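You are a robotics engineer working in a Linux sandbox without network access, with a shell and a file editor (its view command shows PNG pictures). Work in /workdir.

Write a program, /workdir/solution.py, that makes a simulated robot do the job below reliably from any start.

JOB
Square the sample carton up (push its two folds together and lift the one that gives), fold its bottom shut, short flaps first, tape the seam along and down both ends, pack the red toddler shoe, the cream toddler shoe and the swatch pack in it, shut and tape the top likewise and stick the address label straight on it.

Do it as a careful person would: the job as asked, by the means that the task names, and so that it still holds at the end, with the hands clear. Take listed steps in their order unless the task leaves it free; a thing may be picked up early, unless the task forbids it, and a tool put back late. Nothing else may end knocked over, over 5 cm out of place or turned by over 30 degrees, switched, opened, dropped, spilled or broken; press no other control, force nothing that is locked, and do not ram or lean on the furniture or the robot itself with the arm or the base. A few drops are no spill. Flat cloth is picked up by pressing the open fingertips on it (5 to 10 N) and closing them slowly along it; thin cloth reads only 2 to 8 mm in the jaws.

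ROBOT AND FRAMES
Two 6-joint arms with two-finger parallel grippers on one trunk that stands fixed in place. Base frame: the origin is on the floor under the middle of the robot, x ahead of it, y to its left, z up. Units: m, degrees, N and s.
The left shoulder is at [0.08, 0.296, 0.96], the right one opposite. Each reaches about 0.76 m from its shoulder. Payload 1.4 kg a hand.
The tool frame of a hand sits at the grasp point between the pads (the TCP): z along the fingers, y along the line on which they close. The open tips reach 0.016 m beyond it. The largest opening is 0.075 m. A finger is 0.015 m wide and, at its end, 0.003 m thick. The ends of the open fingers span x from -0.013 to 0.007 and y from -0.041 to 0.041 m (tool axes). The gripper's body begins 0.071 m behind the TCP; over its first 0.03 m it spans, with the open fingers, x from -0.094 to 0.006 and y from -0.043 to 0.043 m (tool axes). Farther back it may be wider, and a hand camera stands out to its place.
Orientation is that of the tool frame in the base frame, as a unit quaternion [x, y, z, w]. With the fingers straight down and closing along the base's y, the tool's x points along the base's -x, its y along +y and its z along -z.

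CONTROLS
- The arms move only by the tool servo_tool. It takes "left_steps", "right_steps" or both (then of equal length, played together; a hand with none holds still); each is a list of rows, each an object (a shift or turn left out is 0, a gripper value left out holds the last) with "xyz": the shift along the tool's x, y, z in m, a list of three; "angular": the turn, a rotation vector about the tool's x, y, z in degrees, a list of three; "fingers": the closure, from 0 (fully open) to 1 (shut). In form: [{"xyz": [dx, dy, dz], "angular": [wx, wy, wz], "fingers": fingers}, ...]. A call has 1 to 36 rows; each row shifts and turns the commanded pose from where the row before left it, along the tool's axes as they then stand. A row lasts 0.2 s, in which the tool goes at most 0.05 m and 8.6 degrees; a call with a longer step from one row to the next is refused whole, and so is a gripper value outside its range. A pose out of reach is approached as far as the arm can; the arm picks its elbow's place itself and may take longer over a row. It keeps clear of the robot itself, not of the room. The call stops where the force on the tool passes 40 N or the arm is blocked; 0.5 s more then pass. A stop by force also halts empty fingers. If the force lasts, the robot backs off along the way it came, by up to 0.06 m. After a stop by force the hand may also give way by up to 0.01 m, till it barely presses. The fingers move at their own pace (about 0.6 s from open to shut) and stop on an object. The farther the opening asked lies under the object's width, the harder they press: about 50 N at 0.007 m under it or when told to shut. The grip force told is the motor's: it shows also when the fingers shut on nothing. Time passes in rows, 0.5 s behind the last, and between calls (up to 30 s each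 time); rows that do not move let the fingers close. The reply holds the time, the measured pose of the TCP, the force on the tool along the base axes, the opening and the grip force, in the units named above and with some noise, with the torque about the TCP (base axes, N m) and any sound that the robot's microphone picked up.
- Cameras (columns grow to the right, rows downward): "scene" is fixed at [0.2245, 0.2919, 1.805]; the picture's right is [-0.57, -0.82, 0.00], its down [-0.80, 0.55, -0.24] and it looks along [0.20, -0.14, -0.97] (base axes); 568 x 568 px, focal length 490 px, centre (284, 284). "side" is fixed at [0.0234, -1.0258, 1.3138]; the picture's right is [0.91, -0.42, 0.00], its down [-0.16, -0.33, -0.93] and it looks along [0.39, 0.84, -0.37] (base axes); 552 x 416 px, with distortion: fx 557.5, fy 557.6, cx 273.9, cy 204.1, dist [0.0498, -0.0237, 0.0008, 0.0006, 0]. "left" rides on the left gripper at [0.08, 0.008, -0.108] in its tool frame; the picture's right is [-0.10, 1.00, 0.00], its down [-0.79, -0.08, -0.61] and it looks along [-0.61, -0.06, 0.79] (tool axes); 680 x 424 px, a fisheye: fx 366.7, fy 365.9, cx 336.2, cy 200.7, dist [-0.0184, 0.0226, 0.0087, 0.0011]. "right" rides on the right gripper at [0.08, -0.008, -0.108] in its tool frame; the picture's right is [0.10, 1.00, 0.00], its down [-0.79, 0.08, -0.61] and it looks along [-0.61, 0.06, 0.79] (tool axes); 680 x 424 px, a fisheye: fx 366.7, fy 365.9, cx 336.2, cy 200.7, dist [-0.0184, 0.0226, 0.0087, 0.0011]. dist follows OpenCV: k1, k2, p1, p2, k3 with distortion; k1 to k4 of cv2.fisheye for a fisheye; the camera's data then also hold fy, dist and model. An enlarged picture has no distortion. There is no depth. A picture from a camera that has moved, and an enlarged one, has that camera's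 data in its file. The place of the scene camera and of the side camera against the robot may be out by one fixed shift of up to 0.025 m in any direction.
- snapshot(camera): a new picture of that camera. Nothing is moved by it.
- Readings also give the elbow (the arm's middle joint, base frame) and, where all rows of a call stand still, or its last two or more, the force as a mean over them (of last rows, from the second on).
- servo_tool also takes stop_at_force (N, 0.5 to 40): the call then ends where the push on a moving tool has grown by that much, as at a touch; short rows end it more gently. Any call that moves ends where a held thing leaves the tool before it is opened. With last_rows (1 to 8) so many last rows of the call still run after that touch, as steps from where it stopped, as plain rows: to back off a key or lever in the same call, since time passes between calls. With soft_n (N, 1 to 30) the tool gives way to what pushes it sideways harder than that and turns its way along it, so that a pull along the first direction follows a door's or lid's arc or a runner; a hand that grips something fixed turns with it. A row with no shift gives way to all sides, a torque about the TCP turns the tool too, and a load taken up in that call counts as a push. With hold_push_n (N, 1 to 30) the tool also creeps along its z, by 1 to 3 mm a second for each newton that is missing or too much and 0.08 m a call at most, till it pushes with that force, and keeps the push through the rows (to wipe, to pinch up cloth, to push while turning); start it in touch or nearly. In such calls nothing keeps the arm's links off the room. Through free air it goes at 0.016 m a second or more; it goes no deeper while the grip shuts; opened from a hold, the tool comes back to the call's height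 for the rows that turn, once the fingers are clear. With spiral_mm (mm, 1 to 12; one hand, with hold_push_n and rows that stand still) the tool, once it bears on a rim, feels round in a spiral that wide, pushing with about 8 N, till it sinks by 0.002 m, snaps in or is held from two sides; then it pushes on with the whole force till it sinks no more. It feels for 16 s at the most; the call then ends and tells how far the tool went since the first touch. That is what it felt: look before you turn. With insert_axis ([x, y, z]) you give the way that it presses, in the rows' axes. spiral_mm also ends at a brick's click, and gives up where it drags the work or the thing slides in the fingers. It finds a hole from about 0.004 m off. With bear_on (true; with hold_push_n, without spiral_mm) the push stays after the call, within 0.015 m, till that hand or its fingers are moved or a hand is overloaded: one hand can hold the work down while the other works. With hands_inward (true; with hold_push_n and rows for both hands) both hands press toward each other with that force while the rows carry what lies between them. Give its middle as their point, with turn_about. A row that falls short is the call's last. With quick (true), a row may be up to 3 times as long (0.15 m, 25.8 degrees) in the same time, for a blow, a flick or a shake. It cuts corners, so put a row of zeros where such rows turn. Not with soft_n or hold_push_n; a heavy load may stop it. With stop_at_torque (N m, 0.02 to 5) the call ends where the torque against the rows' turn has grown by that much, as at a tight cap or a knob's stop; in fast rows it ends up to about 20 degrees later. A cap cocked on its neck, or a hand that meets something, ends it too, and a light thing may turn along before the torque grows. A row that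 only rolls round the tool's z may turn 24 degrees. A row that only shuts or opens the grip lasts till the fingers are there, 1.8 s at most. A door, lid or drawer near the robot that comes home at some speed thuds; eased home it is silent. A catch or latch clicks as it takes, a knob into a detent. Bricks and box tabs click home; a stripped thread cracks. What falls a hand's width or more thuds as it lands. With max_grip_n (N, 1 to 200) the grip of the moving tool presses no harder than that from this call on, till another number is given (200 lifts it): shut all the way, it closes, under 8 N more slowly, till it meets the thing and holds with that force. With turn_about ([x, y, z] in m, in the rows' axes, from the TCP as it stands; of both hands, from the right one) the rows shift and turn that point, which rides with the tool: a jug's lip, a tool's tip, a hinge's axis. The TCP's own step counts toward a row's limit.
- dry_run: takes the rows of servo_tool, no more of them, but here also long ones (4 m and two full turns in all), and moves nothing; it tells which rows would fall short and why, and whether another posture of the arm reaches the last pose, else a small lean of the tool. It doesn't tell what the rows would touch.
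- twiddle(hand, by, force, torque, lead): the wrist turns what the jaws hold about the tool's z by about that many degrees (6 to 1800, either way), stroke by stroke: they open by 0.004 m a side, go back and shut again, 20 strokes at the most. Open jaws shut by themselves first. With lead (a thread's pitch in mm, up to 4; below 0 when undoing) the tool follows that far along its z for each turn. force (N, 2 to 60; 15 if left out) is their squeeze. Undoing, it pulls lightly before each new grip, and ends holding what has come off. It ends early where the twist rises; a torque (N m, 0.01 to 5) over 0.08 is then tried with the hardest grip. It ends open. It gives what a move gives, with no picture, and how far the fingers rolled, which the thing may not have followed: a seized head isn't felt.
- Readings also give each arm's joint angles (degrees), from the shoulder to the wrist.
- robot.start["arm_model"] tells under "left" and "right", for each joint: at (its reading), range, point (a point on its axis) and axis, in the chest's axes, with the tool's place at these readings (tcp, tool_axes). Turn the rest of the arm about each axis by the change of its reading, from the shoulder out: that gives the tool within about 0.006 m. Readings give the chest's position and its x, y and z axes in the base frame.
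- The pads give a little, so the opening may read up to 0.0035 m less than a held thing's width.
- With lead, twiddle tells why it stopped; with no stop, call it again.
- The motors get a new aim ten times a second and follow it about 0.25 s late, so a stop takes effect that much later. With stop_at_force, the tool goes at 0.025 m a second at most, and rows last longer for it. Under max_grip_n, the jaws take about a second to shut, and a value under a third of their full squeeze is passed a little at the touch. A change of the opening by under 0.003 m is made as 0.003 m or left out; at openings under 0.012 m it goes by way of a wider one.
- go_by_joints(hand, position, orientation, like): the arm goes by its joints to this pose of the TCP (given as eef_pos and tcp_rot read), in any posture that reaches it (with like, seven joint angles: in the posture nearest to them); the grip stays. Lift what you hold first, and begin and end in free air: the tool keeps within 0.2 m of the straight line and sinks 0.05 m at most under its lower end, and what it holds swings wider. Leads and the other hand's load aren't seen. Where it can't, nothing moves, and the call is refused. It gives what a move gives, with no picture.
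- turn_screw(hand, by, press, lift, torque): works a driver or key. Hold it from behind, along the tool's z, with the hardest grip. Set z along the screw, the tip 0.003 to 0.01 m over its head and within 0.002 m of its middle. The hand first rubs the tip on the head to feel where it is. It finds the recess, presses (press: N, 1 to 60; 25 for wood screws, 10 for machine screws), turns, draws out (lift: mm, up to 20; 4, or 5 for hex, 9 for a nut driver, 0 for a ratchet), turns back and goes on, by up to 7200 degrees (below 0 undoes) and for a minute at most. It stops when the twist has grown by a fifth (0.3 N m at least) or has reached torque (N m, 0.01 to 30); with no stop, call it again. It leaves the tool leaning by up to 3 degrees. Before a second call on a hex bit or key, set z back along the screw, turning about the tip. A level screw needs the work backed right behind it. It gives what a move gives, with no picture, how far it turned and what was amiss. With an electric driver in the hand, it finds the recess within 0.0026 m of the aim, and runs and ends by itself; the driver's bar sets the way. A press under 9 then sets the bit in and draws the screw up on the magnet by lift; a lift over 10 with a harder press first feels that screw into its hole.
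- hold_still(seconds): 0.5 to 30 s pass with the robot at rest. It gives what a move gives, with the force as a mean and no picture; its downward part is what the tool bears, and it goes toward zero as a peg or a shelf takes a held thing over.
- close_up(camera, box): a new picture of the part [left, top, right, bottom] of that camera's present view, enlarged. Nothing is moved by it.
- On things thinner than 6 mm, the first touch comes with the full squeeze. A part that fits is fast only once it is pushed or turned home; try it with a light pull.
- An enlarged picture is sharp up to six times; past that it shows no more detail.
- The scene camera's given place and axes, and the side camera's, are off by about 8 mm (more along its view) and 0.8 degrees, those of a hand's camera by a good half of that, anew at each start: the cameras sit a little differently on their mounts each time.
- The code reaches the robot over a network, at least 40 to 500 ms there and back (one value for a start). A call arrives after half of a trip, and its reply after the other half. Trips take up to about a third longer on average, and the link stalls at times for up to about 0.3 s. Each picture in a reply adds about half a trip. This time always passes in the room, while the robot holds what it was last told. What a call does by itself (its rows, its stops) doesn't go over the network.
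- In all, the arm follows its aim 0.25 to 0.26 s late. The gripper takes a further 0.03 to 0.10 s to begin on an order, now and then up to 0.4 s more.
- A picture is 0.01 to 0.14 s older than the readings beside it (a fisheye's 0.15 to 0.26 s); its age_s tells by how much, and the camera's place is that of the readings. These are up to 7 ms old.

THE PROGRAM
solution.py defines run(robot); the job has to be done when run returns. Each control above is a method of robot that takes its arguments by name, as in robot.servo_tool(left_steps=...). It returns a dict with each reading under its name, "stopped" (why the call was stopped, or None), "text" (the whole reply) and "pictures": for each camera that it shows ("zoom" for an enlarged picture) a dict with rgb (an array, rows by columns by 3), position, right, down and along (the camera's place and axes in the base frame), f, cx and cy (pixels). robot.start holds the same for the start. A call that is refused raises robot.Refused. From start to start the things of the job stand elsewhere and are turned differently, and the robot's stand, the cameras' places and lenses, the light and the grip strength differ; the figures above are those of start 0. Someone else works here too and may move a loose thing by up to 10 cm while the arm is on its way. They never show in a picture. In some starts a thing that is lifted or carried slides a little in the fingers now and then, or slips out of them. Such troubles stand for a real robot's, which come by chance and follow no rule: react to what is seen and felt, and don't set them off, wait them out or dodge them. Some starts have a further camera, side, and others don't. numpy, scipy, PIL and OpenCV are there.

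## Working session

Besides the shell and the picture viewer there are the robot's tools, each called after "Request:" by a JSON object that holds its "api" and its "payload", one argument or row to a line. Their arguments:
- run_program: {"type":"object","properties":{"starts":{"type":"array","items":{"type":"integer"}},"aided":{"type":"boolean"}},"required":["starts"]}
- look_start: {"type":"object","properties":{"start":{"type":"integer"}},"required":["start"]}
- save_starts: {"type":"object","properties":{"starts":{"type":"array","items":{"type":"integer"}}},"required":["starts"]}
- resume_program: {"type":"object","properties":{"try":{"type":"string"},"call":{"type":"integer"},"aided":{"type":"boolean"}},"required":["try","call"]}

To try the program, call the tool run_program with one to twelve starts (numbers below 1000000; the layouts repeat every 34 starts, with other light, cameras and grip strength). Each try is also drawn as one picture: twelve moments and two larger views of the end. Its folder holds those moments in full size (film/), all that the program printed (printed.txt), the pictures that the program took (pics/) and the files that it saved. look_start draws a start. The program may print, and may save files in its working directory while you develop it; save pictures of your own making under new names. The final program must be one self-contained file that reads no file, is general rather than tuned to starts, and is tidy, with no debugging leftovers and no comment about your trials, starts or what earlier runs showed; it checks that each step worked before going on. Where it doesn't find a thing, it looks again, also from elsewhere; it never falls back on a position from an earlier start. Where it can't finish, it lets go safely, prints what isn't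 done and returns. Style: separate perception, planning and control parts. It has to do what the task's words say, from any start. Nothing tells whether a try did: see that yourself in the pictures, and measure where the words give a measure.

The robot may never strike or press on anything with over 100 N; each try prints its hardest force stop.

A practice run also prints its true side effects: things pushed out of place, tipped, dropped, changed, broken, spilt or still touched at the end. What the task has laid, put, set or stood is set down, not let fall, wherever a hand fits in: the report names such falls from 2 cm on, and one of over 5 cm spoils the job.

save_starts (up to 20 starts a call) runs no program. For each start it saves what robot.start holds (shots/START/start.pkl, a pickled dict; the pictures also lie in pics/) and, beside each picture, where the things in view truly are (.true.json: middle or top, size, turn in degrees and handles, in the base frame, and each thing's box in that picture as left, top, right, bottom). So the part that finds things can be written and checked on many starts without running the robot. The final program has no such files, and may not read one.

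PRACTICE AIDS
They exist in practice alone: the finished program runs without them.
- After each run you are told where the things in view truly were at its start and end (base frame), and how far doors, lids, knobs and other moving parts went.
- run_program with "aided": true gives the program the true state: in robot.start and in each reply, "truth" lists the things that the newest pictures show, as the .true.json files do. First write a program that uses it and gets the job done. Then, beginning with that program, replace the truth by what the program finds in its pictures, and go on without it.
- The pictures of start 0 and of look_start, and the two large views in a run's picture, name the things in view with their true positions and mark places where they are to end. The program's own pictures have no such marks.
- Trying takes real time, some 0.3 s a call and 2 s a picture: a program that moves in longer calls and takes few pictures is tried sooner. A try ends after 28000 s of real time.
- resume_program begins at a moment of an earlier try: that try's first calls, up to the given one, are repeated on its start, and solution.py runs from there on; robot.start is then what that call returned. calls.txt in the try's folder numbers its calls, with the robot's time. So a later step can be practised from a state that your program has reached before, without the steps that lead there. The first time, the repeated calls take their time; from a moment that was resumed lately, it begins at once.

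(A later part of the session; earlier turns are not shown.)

```bash
cd /workdir && ls && wc -l src/*.py && cat mk.sh && ls runs 2>/dev/null | tail -20
```

```text
__pycache__
an
b.sh
bak
dev
last.sh
mk.sh
mont.py
pics
plot.py
py.sh
runs
shots
solution.py
sq.sh
src
start0
t.sh
u.sh
v.sh
   394 src/a_geometry.py
   531 src/b_perception.py
   826 src/c_planning.py
   201 src/d_control.py
   708 src/e_job.py
  2660 total
#!/bin/bash
cd /workdir; (cat src/[a-e]_*.py; echo "RES='$RES'.split(); STOP=${STOP:-99}; HELP=${HELP:-1}; SHOTS=${SHOTS:-1}; RETRY=${RETRY:-0}"; cat dev/h.py $EXTRA) > solution.py && python3 -m py_compile solution.py
060_start88
060_start89
060_start90
060_start91
060_start92
060_start94
060_start95
060_start96
061_start86
062_start100
062_start101
062_start102
062_start103
062_start78
062_start85
062_start88
062_start89
062_start97
062_start98
062_start99
```

```bash
cd /workdir && cat src/b_perception.py
```

```text
# ======================================================================================================
# PERCEPTION
# ======================================================================================================

BOX_EDGES = [(a, a + bit) for a in range(8) for bit in (1, 2, 4) if not a & bit]


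class View:
    """A picture with its camera."""

    def __init__(self, picture):
        self.rgb = np.asarray(picture['rgb'], np.uint8)
        self.origin = np.array(picture['position'], float)
        self.axes = np.column_stack([picture['right'], picture['down'], picture['along']])
        self.focus = np.array([picture['f'], picture.get('fy', picture['f'])], float)
        self.middle = np.array([picture['cx'], picture['cy']], float) - 0.5
        self.fisheye = picture['dist'] if picture.get('model') == 'fisheye' else None

    def placed(self, origin, axes):
        view = copy.copy(self)
        view.origin, view.axes = origin, axes
        return view

    def project(self, points):
        local = (np.asarray(points) - self.origin) @ self.axes
        if self.fisheye is None:
            return self.middle + self.focus * local[..., :2] / local[..., 2:]
        radius = np.linalg.norm(local[..., :2], axis=-1, keepdims=True) + 1e-9
        angle = np.arctan2(radius, local[..., 2:]).clip(0, 1.4)
        angle = angle * np.polyval([*self.fisheye[::-1], 1], angle ** 2)
        return self.middle + self.focus * local[..., :2] * angle / radius

    def on_level(self, pixels, z):
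        """Where the rays through pixels of an undistorted picture meet the level z."""
        flat = (np.asarray(pixels, float) - self.middle) / self.focus
        rays = np.concatenate([flat, np.ones_like(flat[..., :1])], -1) @ self.axes.T
        return self.origin + rays * (z - self.origin[2]) / rays[..., 2:]

    def pixel_size(self, point):
        return np.linalg.norm(point - self.origin, axis=-1) / self.focus[0]

    def shows(self, pixels):
        return ((pixels > 3) & (pixels < np.array(self.rgb.shape[1::-1]) - 4)).all(-1)

    def silhouette(self, boxes):
        image = np.zeros(self.rgb.shape[:2], np.uint8)
        for box in boxes:
            points = self.project(box.corners() if self.fisheye is None else edge_points([box]))
            cv2.fillConvexPoly(image, cv2.convexHull(np.round(points * 16).astype(np.int32)), 1, shift=4)
        return image > 0


def edge_points(boxes, count=10):
    """Points along the boxes' edges, leaving out the very short ones."""
    ends = np.array([box.corners() for box in boxes])[:, BOX_EDGES].reshape(-1, 2, 3)
    ends = ends[np.linalg.norm(ends[:, 0] - ends[:, 1], axis=1) > 0.012]
    share = ((np.arange(count) + 0.5) / count)[:, None]
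    return (ends[:, :1] * (1 - share) + ends[:, 1:] * share).reshape(-1, 3)


def disc(radius):
    return cv2.getStructuringElement(cv2.MORPH_ELLIPSE, (2 * max(1, round(radius)) + 1,) * 2)


def morph(mask, operation, radius):
    return cv2.morphologyEx(mask.astype(np.uint8), operation, disc(radius)) > 0


def blobs(mask):
    """The connected parts of a mask with their holes filled, largest first."""
    contours = cv2.findContours(mask.astype(np.uint8), cv2.RETR_EXTERNAL, cv2.CHAIN_APPROX_NONE)[0]
    for contour in sorted(contours, key=cv2.contourArea, reverse=True):
        yield cv2.drawContours(np.zeros(mask.shape, np.uint8), [contour], 0, 1, -1) > 0


def filled(mask):
    contours = cv2.findContours(mask.astype(np.uint8), cv2.RETR_EXTERNAL, cv2.CHAIN_APPROX_NONE)[0]
    return cv2.drawContours(np.zeros(mask.shape, np.uint8), contours, -1, 1, -1) > 0


def hull(mask):
    corners = cv2.convexHull(np.argwhere(mask)[:, ::-1].astype(np.int32))
    return cv2.fillConvexPoly(np.zeros(mask.shape, np.uint8), corners, 1) > 0


def signed_distance(mask):
    inside, outside = (cv2.distanceTransform(part.astype(np.uint8), cv2.DIST_L2, 5) for part in (mask, ~mask))
    return np.where(mask, 0.5 - inside, outside - 0.5).clip(-1000, 1000).astype(float)


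def sample(image, pixels):
    return map_coordinates(image, np.moveaxis(pixels[..., ::-1], -1, 0), order=1, mode='nearest')


def outline_of(view, boxes):
    """Which of the boxes' edge points lie on their outline in the view."""
    pixels = view.project(edge_points(boxes))
    silhouette = filled(morph(view.silhouette(boxes), cv2.MORPH_CLOSE, 0.005 / view.pixel_size(boxes[0].centre)))
    return view.shows(pixels) & (sample(signed_distance(silhouette), pixels) > -1.3)


def table_white(view):
    """The table's colour in a view."""
    spots = np.stack(np.meshgrid(np.arange(0.3, 0.68, 0.01), np.arange(-0.5, 0.55, 0.01), [TABLE]), -1).reshape(-1, 3)
    pixels = view.project(spots)
    columns, rows = pixels[view.shows(pixels)].astype(int).T
    colours = view.rgb[rows, columns].astype(float)
    if len(colours) < 50:
        raise Trouble('the table is not in view')
    blue = colours[:, 2]
    low, high = np.percentile(blue[blue >= 0.68 * np.percentile(blue, 98)], (45, 80))
    return np.median(colours[(blue >= low) & (blue <= high)], axis=0)


class Look:
    """A view with its colours against the table's (how red, yellow and bright) and the part that the arms hide."""

    def __init__(self, view, white, balls=()):
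        self.view = view
        level = (cv2.GaussianBlur(view.rgb.astype(np.float32), (0, 0), 0.7) + 2) / (white + 2)
        self.red = np.log(level[..., 0] / level[..., 1])
        self.yellow = np.log(level[..., 1] / level[..., 2])
        self.bright = level[..., 1]
        warm = self.red + self.yellow
        self.brown = (warm > 0.27) & (self.red > 0.3 * self.yellow) & (self.red < 1.5 * self.yellow) & (self.bright > 0.045)
        self.card = self.brown & (warm < 0.85) & (self.bright > 0.2)
        self.reddish = (self.red > 0.35) & (self.yellow < 0.35 * self.red)
        self.blue = (self.yellow < -0.2) & (self.red < 0.05)
        self.dark = (self.bright < 0.45) & (np.abs(self.red) + np.abs(self.yellow) < 0.3) | (self.bright < 0.1)
        hidden = np.zeros(self.red.shape, np.uint8)
        for ball in balls:
            centre = np.clip(view.project(ball[:3]), -1e5, 1e5).astype(int)
            cv2.circle(hidden, tuple(centre.tolist()), int((ball[3] + 0.012) / view.pixel_size(ball[:3])), 1, -1)
        self.hidden = hidden > 0

    def patches(self, mask, z, least=0.0):
        """Each connected part of a mask, with the rectangle that it covers on the level z: (part, place, length, width)."""
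        for part in blobs(mask):
            contour = max(cv2.findContours(part.astype(np.uint8), cv2.RETR_EXTERNAL, cv2.CHAIN_APPROX_NONE)[0], key=len)
            points = self.view.on_level(contour[:, 0], z)[:, :2].astype(np.float32)
            if cv2.contourArea(points) < least:
                return
            centre, size, angle = cv2.minAreaRect(points * 1000)
            place = Placed(np.array([centre[0] / 1000, centre[1] / 1000, z]), angle + 90 * (size[1] > size[0]))
            yield part, place, max(size) / 1000, min(size) / 1000

    def clean(self, mask, specks=0.0, gaps=0.0):
        """A mask without specks and gaps up to these radii."""
        size = (self.view.origin[2] - TABLE - 0.05) / self.view.focus[0]
        if specks:
            mask = morph(mask, cv2.MORPH_OPEN, specks / size)
        return morph(mask, cv2.MORPH_CLOSE, gaps / size) if gaps else mask

    def at(self, image, points):
        return sample(image.astype(float), self.view.project(np.array(points)))

    def fit(self, mask, model, count, reach=0.012):
        """Fits the outline of model(x), a list of boxes, to a mask; gives x and the share of the outline that agrees."""
        distance, x = signed_distance(mask), np.zeros(count + 1)
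        size = self.view.pixel_size(model(x)[0].centre)
        for scale in (reach, reach / 3, 0.0015):
            outline = outline_of(self.view, model(x))
            seen = outline & (self.at(self.hidden, edge_points(model(x))) < 0.5)
            if seen.sum() <= 0.45 * outline.sum():
                return x, 0.0

            def misfit(x):
                """The last of x is how many mm the mask spills over the outline."""
                return (self.at(distance, edge_points(model(x))[seen]) * size + x[-1] / 1000) / scale

            x = least_squares(lambda x: np.r_[misfit(x), 0.02 * x, x[-1] * 0.001 / scale], x, loss='cauchy', max_nfev=15, ftol=1e-3).x
        agrees = np.abs(misfit(x)) < 2.2
        slopes = np.array([misfit(x + step) - misfit(x - step) for step in np.eye(count + 1)[:2] * 2])[:, agrees] * 1.5 / 4
        return x, float(agrees.mean()) * (np.linalg.eigvalsh(slopes @ slopes.T)[0] > 3 and abs(x[-1]) < 7)


def nudged(thing, x):
    """A thing shifted by x[0] and x[1] mm and turned by x[2] degrees."""
    return thing.moved(x[0] / 1000, x[1] / 1000, x[2])


def in_reach(place):
    return 0.15 < place.centre[0] < 0.78 and abs(place.centre[1]) < 0.68


def find_flat_carton(look):
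    mask = look.clean(look.card, 0.002, 0.005)
    for _, place, length, width in look.patches(look.clean(mask, 0.02), TABLE + 0.01, 0.05):
        if abs(length - 2 * FlatCarton.HALF) < 0.04 and abs(width - HEIGHT - 2 * FLAP) < 0.04:
            def slot_brightness(flat):
                return min(look.at(look.bright, [flat.spot(along, across, TABLE + 0.012) for across in (-0.11, -0.08, 0.08, 0.11)]).mean()
                           for along in WIDTH - flat.HALF + np.arange(-0.02, 0.02, 0.001))

            flat = min((FlatCarton(place.centre, wrap(place.heading + half) - 90) for half in (90, 270)), key=slot_brightness)
            x, agreement = look.fit(mask, lambda x: nudged(flat, x).boxes(), 3)
            if agreement > 0.6:
                return nudged(flat, x)
    return None


def find_carton(look, *states, least=0.62, most_hidden=0.25):
    """The flat or squared carton, in that one of the states which fits best; their places need only be rough."""
    colour = look.card if isinstance(states[0], FlatCarton) else look.brown
    walled_in = look.clean(filled(look.clean(colour, gaps=0.005)), 0.02)
    mask = look.clean(look.clean(colour | walled_in, gaps=0.001), 0.002, 0.005)
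    mask = np.any([part for part, *_ in look.patches(mask, TABLE, 0.003)] or [mask], axis=0)
    bulk = next(blobs(look.clean(next(blobs(mask), mask), 0.03)), None)
    if bulk is None:
        return None

    def middle(image):
        return look.view.on_level(np.argwhere(image).mean(0)[::-1], TABLE + 0.1) if image.any() else ZERO

    def limp(state):
        return isinstance(state, Carton) and state.lower == OPEN and state.upper != SHUT

    def fit(start):
        def varied(x):
            return replace(nudged(start, x), shear=start.shear + x[3]) if limp(start) else nudged(start, x)

        x, agreement = look.fit(mask, lambda x: varied(x).boxes(), 3 + limp(start))
        covered = look.view.silhouette(varied(x).boxes())
        likely = (agreement > least and look.hidden[filled(covered)].mean() < most_hidden
                  and (mask | look.dark | look.reddish)[covered & ~look.hidden].mean() > 0.88 and top_agrees(look, varied(x)))
        return agreement * likely, varied(x)

    def centred(state):
        return state.moved(*(middle(bulk) - middle(filled(look.view.silhouette(state.boxes()))))[:2])

    fits = [fit(state) for state in states]
    starts = [centred(state) for state in states]
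    starts += [centred(replace(state, shear=shear)) for state in states if limp(state) for shear in (0, -25) if abs(shear - state.shear) > 12]
    for turned in (0, 15, -15, 35, -35, 60, -60, 90):
        if max(agreement for agreement, _ in fits) > (0.85 if abs(turned) < 30 else 0):
            break
        fits += [fit(start.moved(0, 0, turned)) for start in starts if abs(turned) < 40 or not (limp(start) and start.lying)]
    agreement, carton = max(fits, key=lambda found: found[0])
    globals()['AGR'] = agreement
    return carton if agreement else None


def top_agrees(look, carton):
    """With one end shut, a lying carton has nearly the outline of a standing one; its top is plain, theirs taped or hollow."""
    if isinstance(carton, FlatCarton) or {carton.upper, carton.lower} != {OPEN, SHUT}:
        return True
    z = TABLE + (WIDTH + 2 * BOARD if carton.lying else HEIGHT + FLAP)
    spots = [carton.spot(along, across, z) for along in np.linspace(-0.11, 0.11, 23) for across in np.linspace(-0.075, 0.04, 6)]
    darker, brighter = np.percentile(look.at(look.bright, spots)[look.at(look.hidden, spots) < 0.5], (15, 85))
    shaded, has_tape = darker < 0.45 * brighter, np.mean(taped(look, carton, z)) > 0.4
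    if carton.lying:
        return not shaded and not has_tape
    return has_tape or carton.upper == OPEN


def taped(look, carton, z):
    """For each twelfth of the carton's middle line, from left to right: whether its colour differs from the card's beside it."""
    def colour(along, offsets):
        points = [carton.spot(along + step, offset, z) for step in (-0.003, 0, 0.003) for offset in offsets]
        return np.median([look.at(look.red, points), look.at(look.yellow, points)], axis=1)

    return [np.linalg.norm(colour(along, (-0.014, -0.008, 0.008, 0.014)) - colour(along, (-0.04, -0.034, 0.034, 0.04))) > 0.05
            for along in (np.arange(12) - 5.5) * LENGTH / 12]


def flap_angle(look, carton, outward):
    """How far the upper long flap on the side `outward` is folded, by where its free edge shows: 0 if none does, None if it is hidden."""
    spread = np.linspace(-0.46, 0.46, 23)[:, None] * carton.along * LENGTH
    contrasts = {}
    for angle in range(14, 66):
        edge = carton.on_flap(outward, angle, FLAP)[0] + spread
        edge = edge[look.at(look.hidden, edge) < 0.5]
        if len(edge) < 12:
            return None
        sides = [look.at(look.bright, edge + outward * step) for step in (-0.002, 0.002)]
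        contrasts[angle] = np.median(np.abs(np.log(sides[0] / sides[1])))
    return max(contrasts, key=contrasts.get) if max(contrasts.values()) > 0.15 else 0


def find_gun(look):
    parts = [patch for patch in look.patches(look.clean(look.reddish, 0.002), TABLE + 0.04, 0.001) if in_reach(patch[1])]
    hubs = [place for _, place, length, width in parts if 0.06 < width and length < 0.095]
    for (part, place, length, width), hub in itertools.product(parts, hubs):
        ahead, aside, _ = (hub.centre - place.centre) @ place.axes
        if 0.09 < length < 0.15 and width < 0.04 and 0.09 < abs(ahead) < 0.15 and 0.005 < abs(aside) < 0.045:
            gun = (Gun if aside * ahead > 0 else OverturnedGun)(place.centre, wrap(place.heading + 180 * (ahead < 0)))
            gun = replace(gun, centre=gun.centre - gun.axes @ Gun.HANDLE)
            x, agreement = look.fit(part, lambda x: nudged(gun, x).handle(), 3, reach=0.006)
            if agreement > 0.6:
                return nudged(gun, x)
    return None if hubs else find_standing_gun(look)


def find_standing_gun(look):
    """No hub shows then, but the roll does, as a narrow brown band in line with the handle."""
    def roll_shows(gun):
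        left, band, right = (look.at(look.brown & ~look.hidden, [gun.spot(along, across, TABLE + 0.095) for along in np.linspace(-0.01, 0.06, 8)])
                             for across in (0.05, 0, -0.05))
        return band.mean() - min(left.mean(), right.mean())

    for part, place, length, width in look.patches(look.clean(look.reddish, 0.002), TABLE + StandingGun.MID_HEIGHT, 0.002):
        if 0.09 < length < 0.145 and width < 0.048 and in_reach(place) and look.reddish[part].mean() > 0.9:
            gun = max((StandingGun(place.spot(0.084 * way, 0, TABLE), heading_of(way * place.along)) for way in (1, -1)), key=roll_shows)
            x, agreement = look.fit(part, lambda x: nudged(gun, x).handle(), 3, reach=0.006)
            if roll_shows(gun) > 0.6 and agreement > 0.6:
                return nudged(gun, x)
    return None


def heel_share(look, shoe, mask):
    return look.at(mask, [shoe.spot(-back, aside, TABLE + 0.03) for back in np.linspace(0.01, 0.055, 10) for aside in (-0.008, 0, 0.008)]).mean()


def as_shoe(look, mask, insole=None):
    """The part of a mask that has the size of a shoe and covers the insole, which shows at the heel's end."""
    for part, place, length, width in look.patches(mask, TABLE + 0.02, 0.0035):
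        if 0.125 < length < 0.16 and 0.041 < width < 0.068 and in_reach(place) and (insole is None or part[insole].mean() > 0.8):
            points = look.view.on_level(np.argwhere(part)[:, ::-1], TABLE + 0.02)[:, :2]
            shoe = Shoe(place.centre, heading_of(np.linalg.eigh(np.cov(points.T))[1][:, 1]))
            shoe = replace(shoe, centre=shoe.centre + shoe.across * ((points.mean(0) - shoe.centre[:2]) @ shoe.across[:2]))
            return max((shoe, shoe.moved(0, 0, 180)), key=lambda shoe: heel_share(look, shoe, ~look.reddish if insole is None else insole))
    return None


def find_red_shoe(look):
    """Its brown insole tells it from the gun's handle."""
    uppers = [hull(part) for part, *_ in look.patches(look.clean(look.reddish, gaps=0.004), TABLE + 0.02, 0.0015)]
    for mask in [look.reddish | look.brown, look.reddish | look.brown & look.clean(look.reddish, gaps=0.025), *uppers]:
        shoe = as_shoe(look, look.clean(look.clean(mask, gaps=0.004), 0.004))
        if shoe and heel_share(look, shoe, ~look.reddish) > 0.3:
            return shoe
    return None


def find_cream_shoe(look):
    """Its brown insole tells where it is; a little more yellow than the table, or a sharp edge, tells its outline."""
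    yellow = cv2.GaussianBlur(look.yellow, (0, 0), 1.5)
    edge = np.abs(cv2.GaussianBlur(look.bright, (0, 0), 3) - look.bright)
    for insole, place, length, width in look.patches(look.clean(look.brown, 0.002, 0.002), TABLE + 0.025, 0.0005):
        rim = morph(insole, cv2.MORPH_DILATE, 0.008 / look.view.pixel_size(place.centre)) & ~insole
        if length < 0.095 and width < 0.045 and length > 1.6 * width and in_reach(place) and look.reddish[rim].mean() < 0.1:
            table = np.median(look.at(yellow, place.centre + turn(UP, np.arange(0, 360, 10)) @ (0.07, 0, 0)))
            for step, sharp in itertools.product((0.04, 0.03, 0.055, 0.022), (0.06, 0.035)):
                shoe = as_shoe(look, look.clean(np.any(list(itertools.islice(blobs(look.clean(
                    (yellow > table + step) | (edge > sharp) | insole, gaps=0.002)), 12)), axis=0), 0.007), insole)
                if shoe:
                    return shoe
    return None


def find_swatch(look):
    """The pack is blue at both ends of its white band."""
    mask = look.clean(look.blue, 0.002)
    ends = [patch for patch in look.patches(mask, TABLE + Swatch.SIZE[2], 0.0003) if in_reach(patch[1]) and patch[2] < 0.09]
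    for first, second in itertools.combinations_with_replacement(ends, 2):
        _, place, length, width = next(look.patches(hull(first[0] | second[0]), TABLE + Swatch.SIZE[2]))
        if abs(length - Swatch.SIZE[0]) < 0.012 and abs(width - Swatch.SIZE[1]) < 0.012:
            return Swatch(place.centre, place.heading)
    return None


def find_label_on_feeder(look):
    """The label is the bright tongue that reaches into the dark top of the feeder."""
    top = TABLE + Label.FEEDER_HEIGHT
    dark = look.clean(look.dark, 0.004)
    for part, place, length, width in look.patches(dark, top, 0.004):
        if not (length < 0.19 and width > 0.1 and in_reach(place)):
            continue
        for _, tongue, _, _ in look.patches(look.clean(hull(part) & ~part, 0.01), top, 0.004):
            labels = [Label(tongue.centre, wrap(tongue.heading + quarter)) for quarter in (0, 90, 180, 270)]
            label = min(labels, key=lambda label: look.at(part, [label.spot(out, aside, top) for out in (0.046, 0.051, 0.056)
                                                                 for aside in (-0.02, 0, 0.02)]).mean())
            label = replace(label, centre=label.spot(0.012, 0, top))
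            free_end = look.view.silhouette([label.block((0.025, 0.1), (-0.07, 0.07), 0.074, 0.076)])
            shown = copy.copy(look)
            shown.hidden = look.hidden | free_end
            x, agreement = shown.fit(~part, lambda x: nudged(label, x).sheet(), 3, reach=0.006)
            if agreement > 0.75:
                return nudged(label, x)
    return None


def find_label_over_carton(look, expected):
    white = (look.red + look.yellow < 0.18) & (look.bright > 0.5) & look.clean(look.brown, gaps=0.05)
    mask = look.clean(look.clean(white, gaps=0.004), 0.004)
    x, agreement = look.fit(mask, lambda x: nudged(expected, x).sheet(), 3)
    return nudged(expected, x) if agreement > 0.55 else None


def is_background(views):
    """Whether a point of the tool shows the table in a hand's first view and card in its second, rather than a held thing."""
    first, second = (cv2.getRectSubPix(view.rgb, (15, 9), view.project(point).tolist()).mean((0, 1)) + 4 for view, point in views)
    red, _, blue = second / first
    return first[2] > 0.5 * np.percentile(views[0][0].rgb[..., 2], 90) and blue < 0.6 and red > 1.2 * blue


def find_table_edge(look):
    """The table's front edge, as x = slope * y + offset: the line along which its bright top meets something darker."""
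    lines = np.array(list(itertools.product(np.arange(-0.3, 0.3, 0.015), np.arange(0.14, 0.42, 0.004))))
    ys = np.arange(-0.6, 0.6, 0.02)
    points = (lines[:, :1] * ys + lines[:, 1:])[..., None] * AHEAD + ys[:, None] * LEFTWARD + TABLE * UP
    inner, outer = (look.at(look.bright, points + AHEAD * step) for step in (0.011, -0.003))
    return tuple(lines[(np.log(inner / outer).clip(0, 0.2) * (inner > 0.6)).mean(1).argmax()])


def find_fingertips(looks, camera):
    """The open fingertips in a hand's camera (placed in the tool frame): the top of what is dark in all of its looks."""
    fingers = morph(np.max([look.bright for look in looks], axis=0) < 0.42, cv2.MORPH_OPEN, 1)
    expected = camera.project(Calibration.FINGERTIPS)
    rows, columns = np.nonzero(np.any([part for part in itertools.islice(blobs(fingers), 2) if part[-60:].any()] or [fingers], axis=0))
    tips = []
    for column, _ in expected:
        near = np.abs(columns - column) < 70
        if not near.any():
            return None
        end = near & (rows < rows[near].min() + 3)
        tips.append((columns[end].mean(), rows[near].min() - 0.5))
    return np.array(tips) if np.abs(tips - expected).max() < 65 else None


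class Calibration:
    """Finds the errors of the arms' readings and of the cameras' places from the flat carton's outline in many looks."""
    FINGERTIPS = np.array([[0.005, -0.039, 0.016], [0.005, 0.039, 0.016]])
    FLAT_SPREAD = [0.03, 0.03, 3]
    SCENE_SPREAD = [0.014] * 3 + [0.6] * 3 + [1]
    HAND_SPREAD = [0.45, 0.25, 0.4, 2.3, 1.6, 2.0] + [0.0063] * 3 + [0.003, 0.003, 0.0075] + [0.35] * 3 + [1]

    def __init__(self, flat, scene_look, hand_looks):
        """hand_looks holds for each hand a list of (look, joint angles)."""
        self.start, self.scene_look, self.hand_looks = flat, scene_look, hand_looks
        self.spread = np.array(self.FLAT_SPREAD + self.SCENE_SPREAD + self.HAND_SPREAD * 2)
        self.cameras, self.tips = {}, {}
        for hand, looks in hand_looks.items():
            view, (tcp, axes, _, _) = looks[0][0].view, forward(hand, looks[0][1])
            self.cameras[hand] = view.placed(axes.T @ (view.origin - tcp), axes.T @ view.axes)
            self.tips[hand] = find_fingertips([look for look, _ in looks], self.cameras[hand])
        self.looks = [scene_look] + [look for hand in SIDE for look, _ in hand_looks[hand]]
        self._unpack(np.zeros(len(self.spread)))
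        self.distances = [signed_distance(self._carton_mask(look)) for look in self.looks]

    def _carton_mask(self, look):
        expected = look.view.silhouette(self.start.boxes())
        mask = morph(morph(look.card, cv2.MORPH_OPEN, 3), cv2.MORPH_CLOSE, 5)
        return np.any([part for part in itertools.islice(blobs(mask), 4) if expected[part].mean() > 0.4] or [mask], axis=0)

    def _unpack(self, x):
        flat, scene, *hands = np.split(x * self.spread, (3, 10, 26))
        self.flat = self.start.moved(*flat)
        self.scene_error = scene[:3], from_rotvec(scene[3:6])
        view = self.scene_look.view
        self.views = [view.placed(view.origin + scene[:3], self.scene_error[1] @ view.axes)]
        self.arm_error, self.mount_error, self.tip_misfit, self.spills = {}, {}, [], [scene[6]]
        for hand, values in zip(SIDE, hands):
            offsets, shift, slide, twist, spill = np.split(values, (6, 9, 12, 15))
            self.spills += [*spill] * len(self.hand_looks[hand])
            self.arm_error[hand] = offsets, shift
            camera = self.cameras[hand]
            camera = camera.placed(camera.origin + camera.axes @ slide, camera.axes @ from_rotvec(twist))
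            self.mount_error[hand] = camera.origin - self.cameras[hand].origin, camera.axes @ self.cameras[hand].axes.T
            tcps, frames, _, _ = forward(hand, np.array([joints for _, joints in self.hand_looks[hand]]) + offsets)
            self.views += [camera.placed(tcp + shift + axes @ camera.origin, axes @ camera.axes) for tcp, axes in zip(tcps, frames)]
            if self.tips[hand] is not None:
                self.tip_misfit.append((camera.project(self.FINGERTIPS) - self.tips[hand]).ravel() / 2)

    def solve(self):
        """Sets flat, scene_error, arm_error and mount_error; gives the share of all outlines that agrees."""
        x = np.zeros(len(self.spread))
        covers = [signed_distance(morph(look.dark, cv2.MORPH_OPEN, 5) | look.hidden) for look in self.looks]
        for scale, weight in ((40, 0.05), (20, 0.1), (8, 0.25), (3, 0.4), (1.5, 0.25)):
            points = edge_points(self.flat.boxes())
            chosen = [outline_of(view, self.flat.boxes()) & (sample(cover, view.project(points)) > min(scale, 15) + 3)
                      for view, cover in zip(self.views, covers)]

            def misfit(x):
                self._unpack(x)
                points = edge_points(self.flat.boxes())
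                return np.concatenate([sample(distance, view.project(points[seen])) + spill
                                       for view, distance, spill, seen in zip(self.views, self.distances, self.spills, chosen)])

            def residuals(x):
                off = misfit(x)
                return np.concatenate([weight * off / np.sqrt(1 + (off / scale) ** 2), *self.tip_misfit, x])

            x = least_squares(residuals, x, max_nfev=8, ftol=2e-3).x
            off = misfit(x)
        return float(np.mean(np.abs(off) < 2.5))


class Eyes:
    """Takes the pictures, with the measured errors of the cameras' places taken out."""

    def __init__(self, robot):
        self.robot = robot
        self.scene = View(robot.start['pictures']['scene'])
        self.white = table_white(self.scene)
        self.scene_error = ZERO, EYE
        self.mount_error = {hand: (ZERO, EYE) for hand in SIDE}

    def overview(self, balls):
        self.scene = View(self.robot.snapshot(camera='scene')['pictures']['scene'])
        self.white = table_white(self.scene)
        return Look(self._righted(self.scene), self.white, balls)

    def zoom(self, centre, radius, balls):
        view = self._righted(self.scene)
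        middle, half = view.project(centre), radius / view.pixel_size(centre)
        size = np.array(view.rgb.shape[1::-1])
        box = np.r_[np.clip(middle - half, 0, size - 20), np.clip(middle + half, 20, size)].round().astype(int)
        return Look(self._righted(View(self.robot.close_up(camera='scene', box=box.tolist())['pictures']['zoom'])), self.white, balls)

    def as_read(self, hand):
        """A hand camera's look, from where the readings put it."""
        view = View(self.robot.snapshot(camera=hand)['pictures'][hand])
        return Look(view, table_white(view))

    def hand_view(self, hand, pose, read_pose):
        (tcp, axes), (read_tcp, read_axes), (slide, twist) = pose, read_pose, self.mount_error[hand]
        view = View(self.robot.snapshot(camera=hand)['pictures'][hand])
        return view.placed(tcp + axes @ (read_axes.T @ (view.origin - read_tcp) + slide), axes @ twist @ read_axes.T @ view.axes)

    @staticmethod
    def from_above(view):
        """A hand camera's look, redrawn as if that camera looked straight down."""
        down = View(dict(rgb=view.rgb, position=view.origin, right=-LEFTWARD, down=-AHEAD, along=-UP, f=420, cx=360, cy=360))
        pixels = view.project(down.on_level(np.indices((720, 720)).T, TABLE))
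        down.rgb = cv2.remap(view.rgb, pixels.astype(np.float32), None, cv2.INTER_LINEAR)
        return Look(down, table_white(view))

    def _righted(self, view):
        shift, twist = self.scene_error
        return view.placed(view.origin + shift, twist @ view.axes)
```

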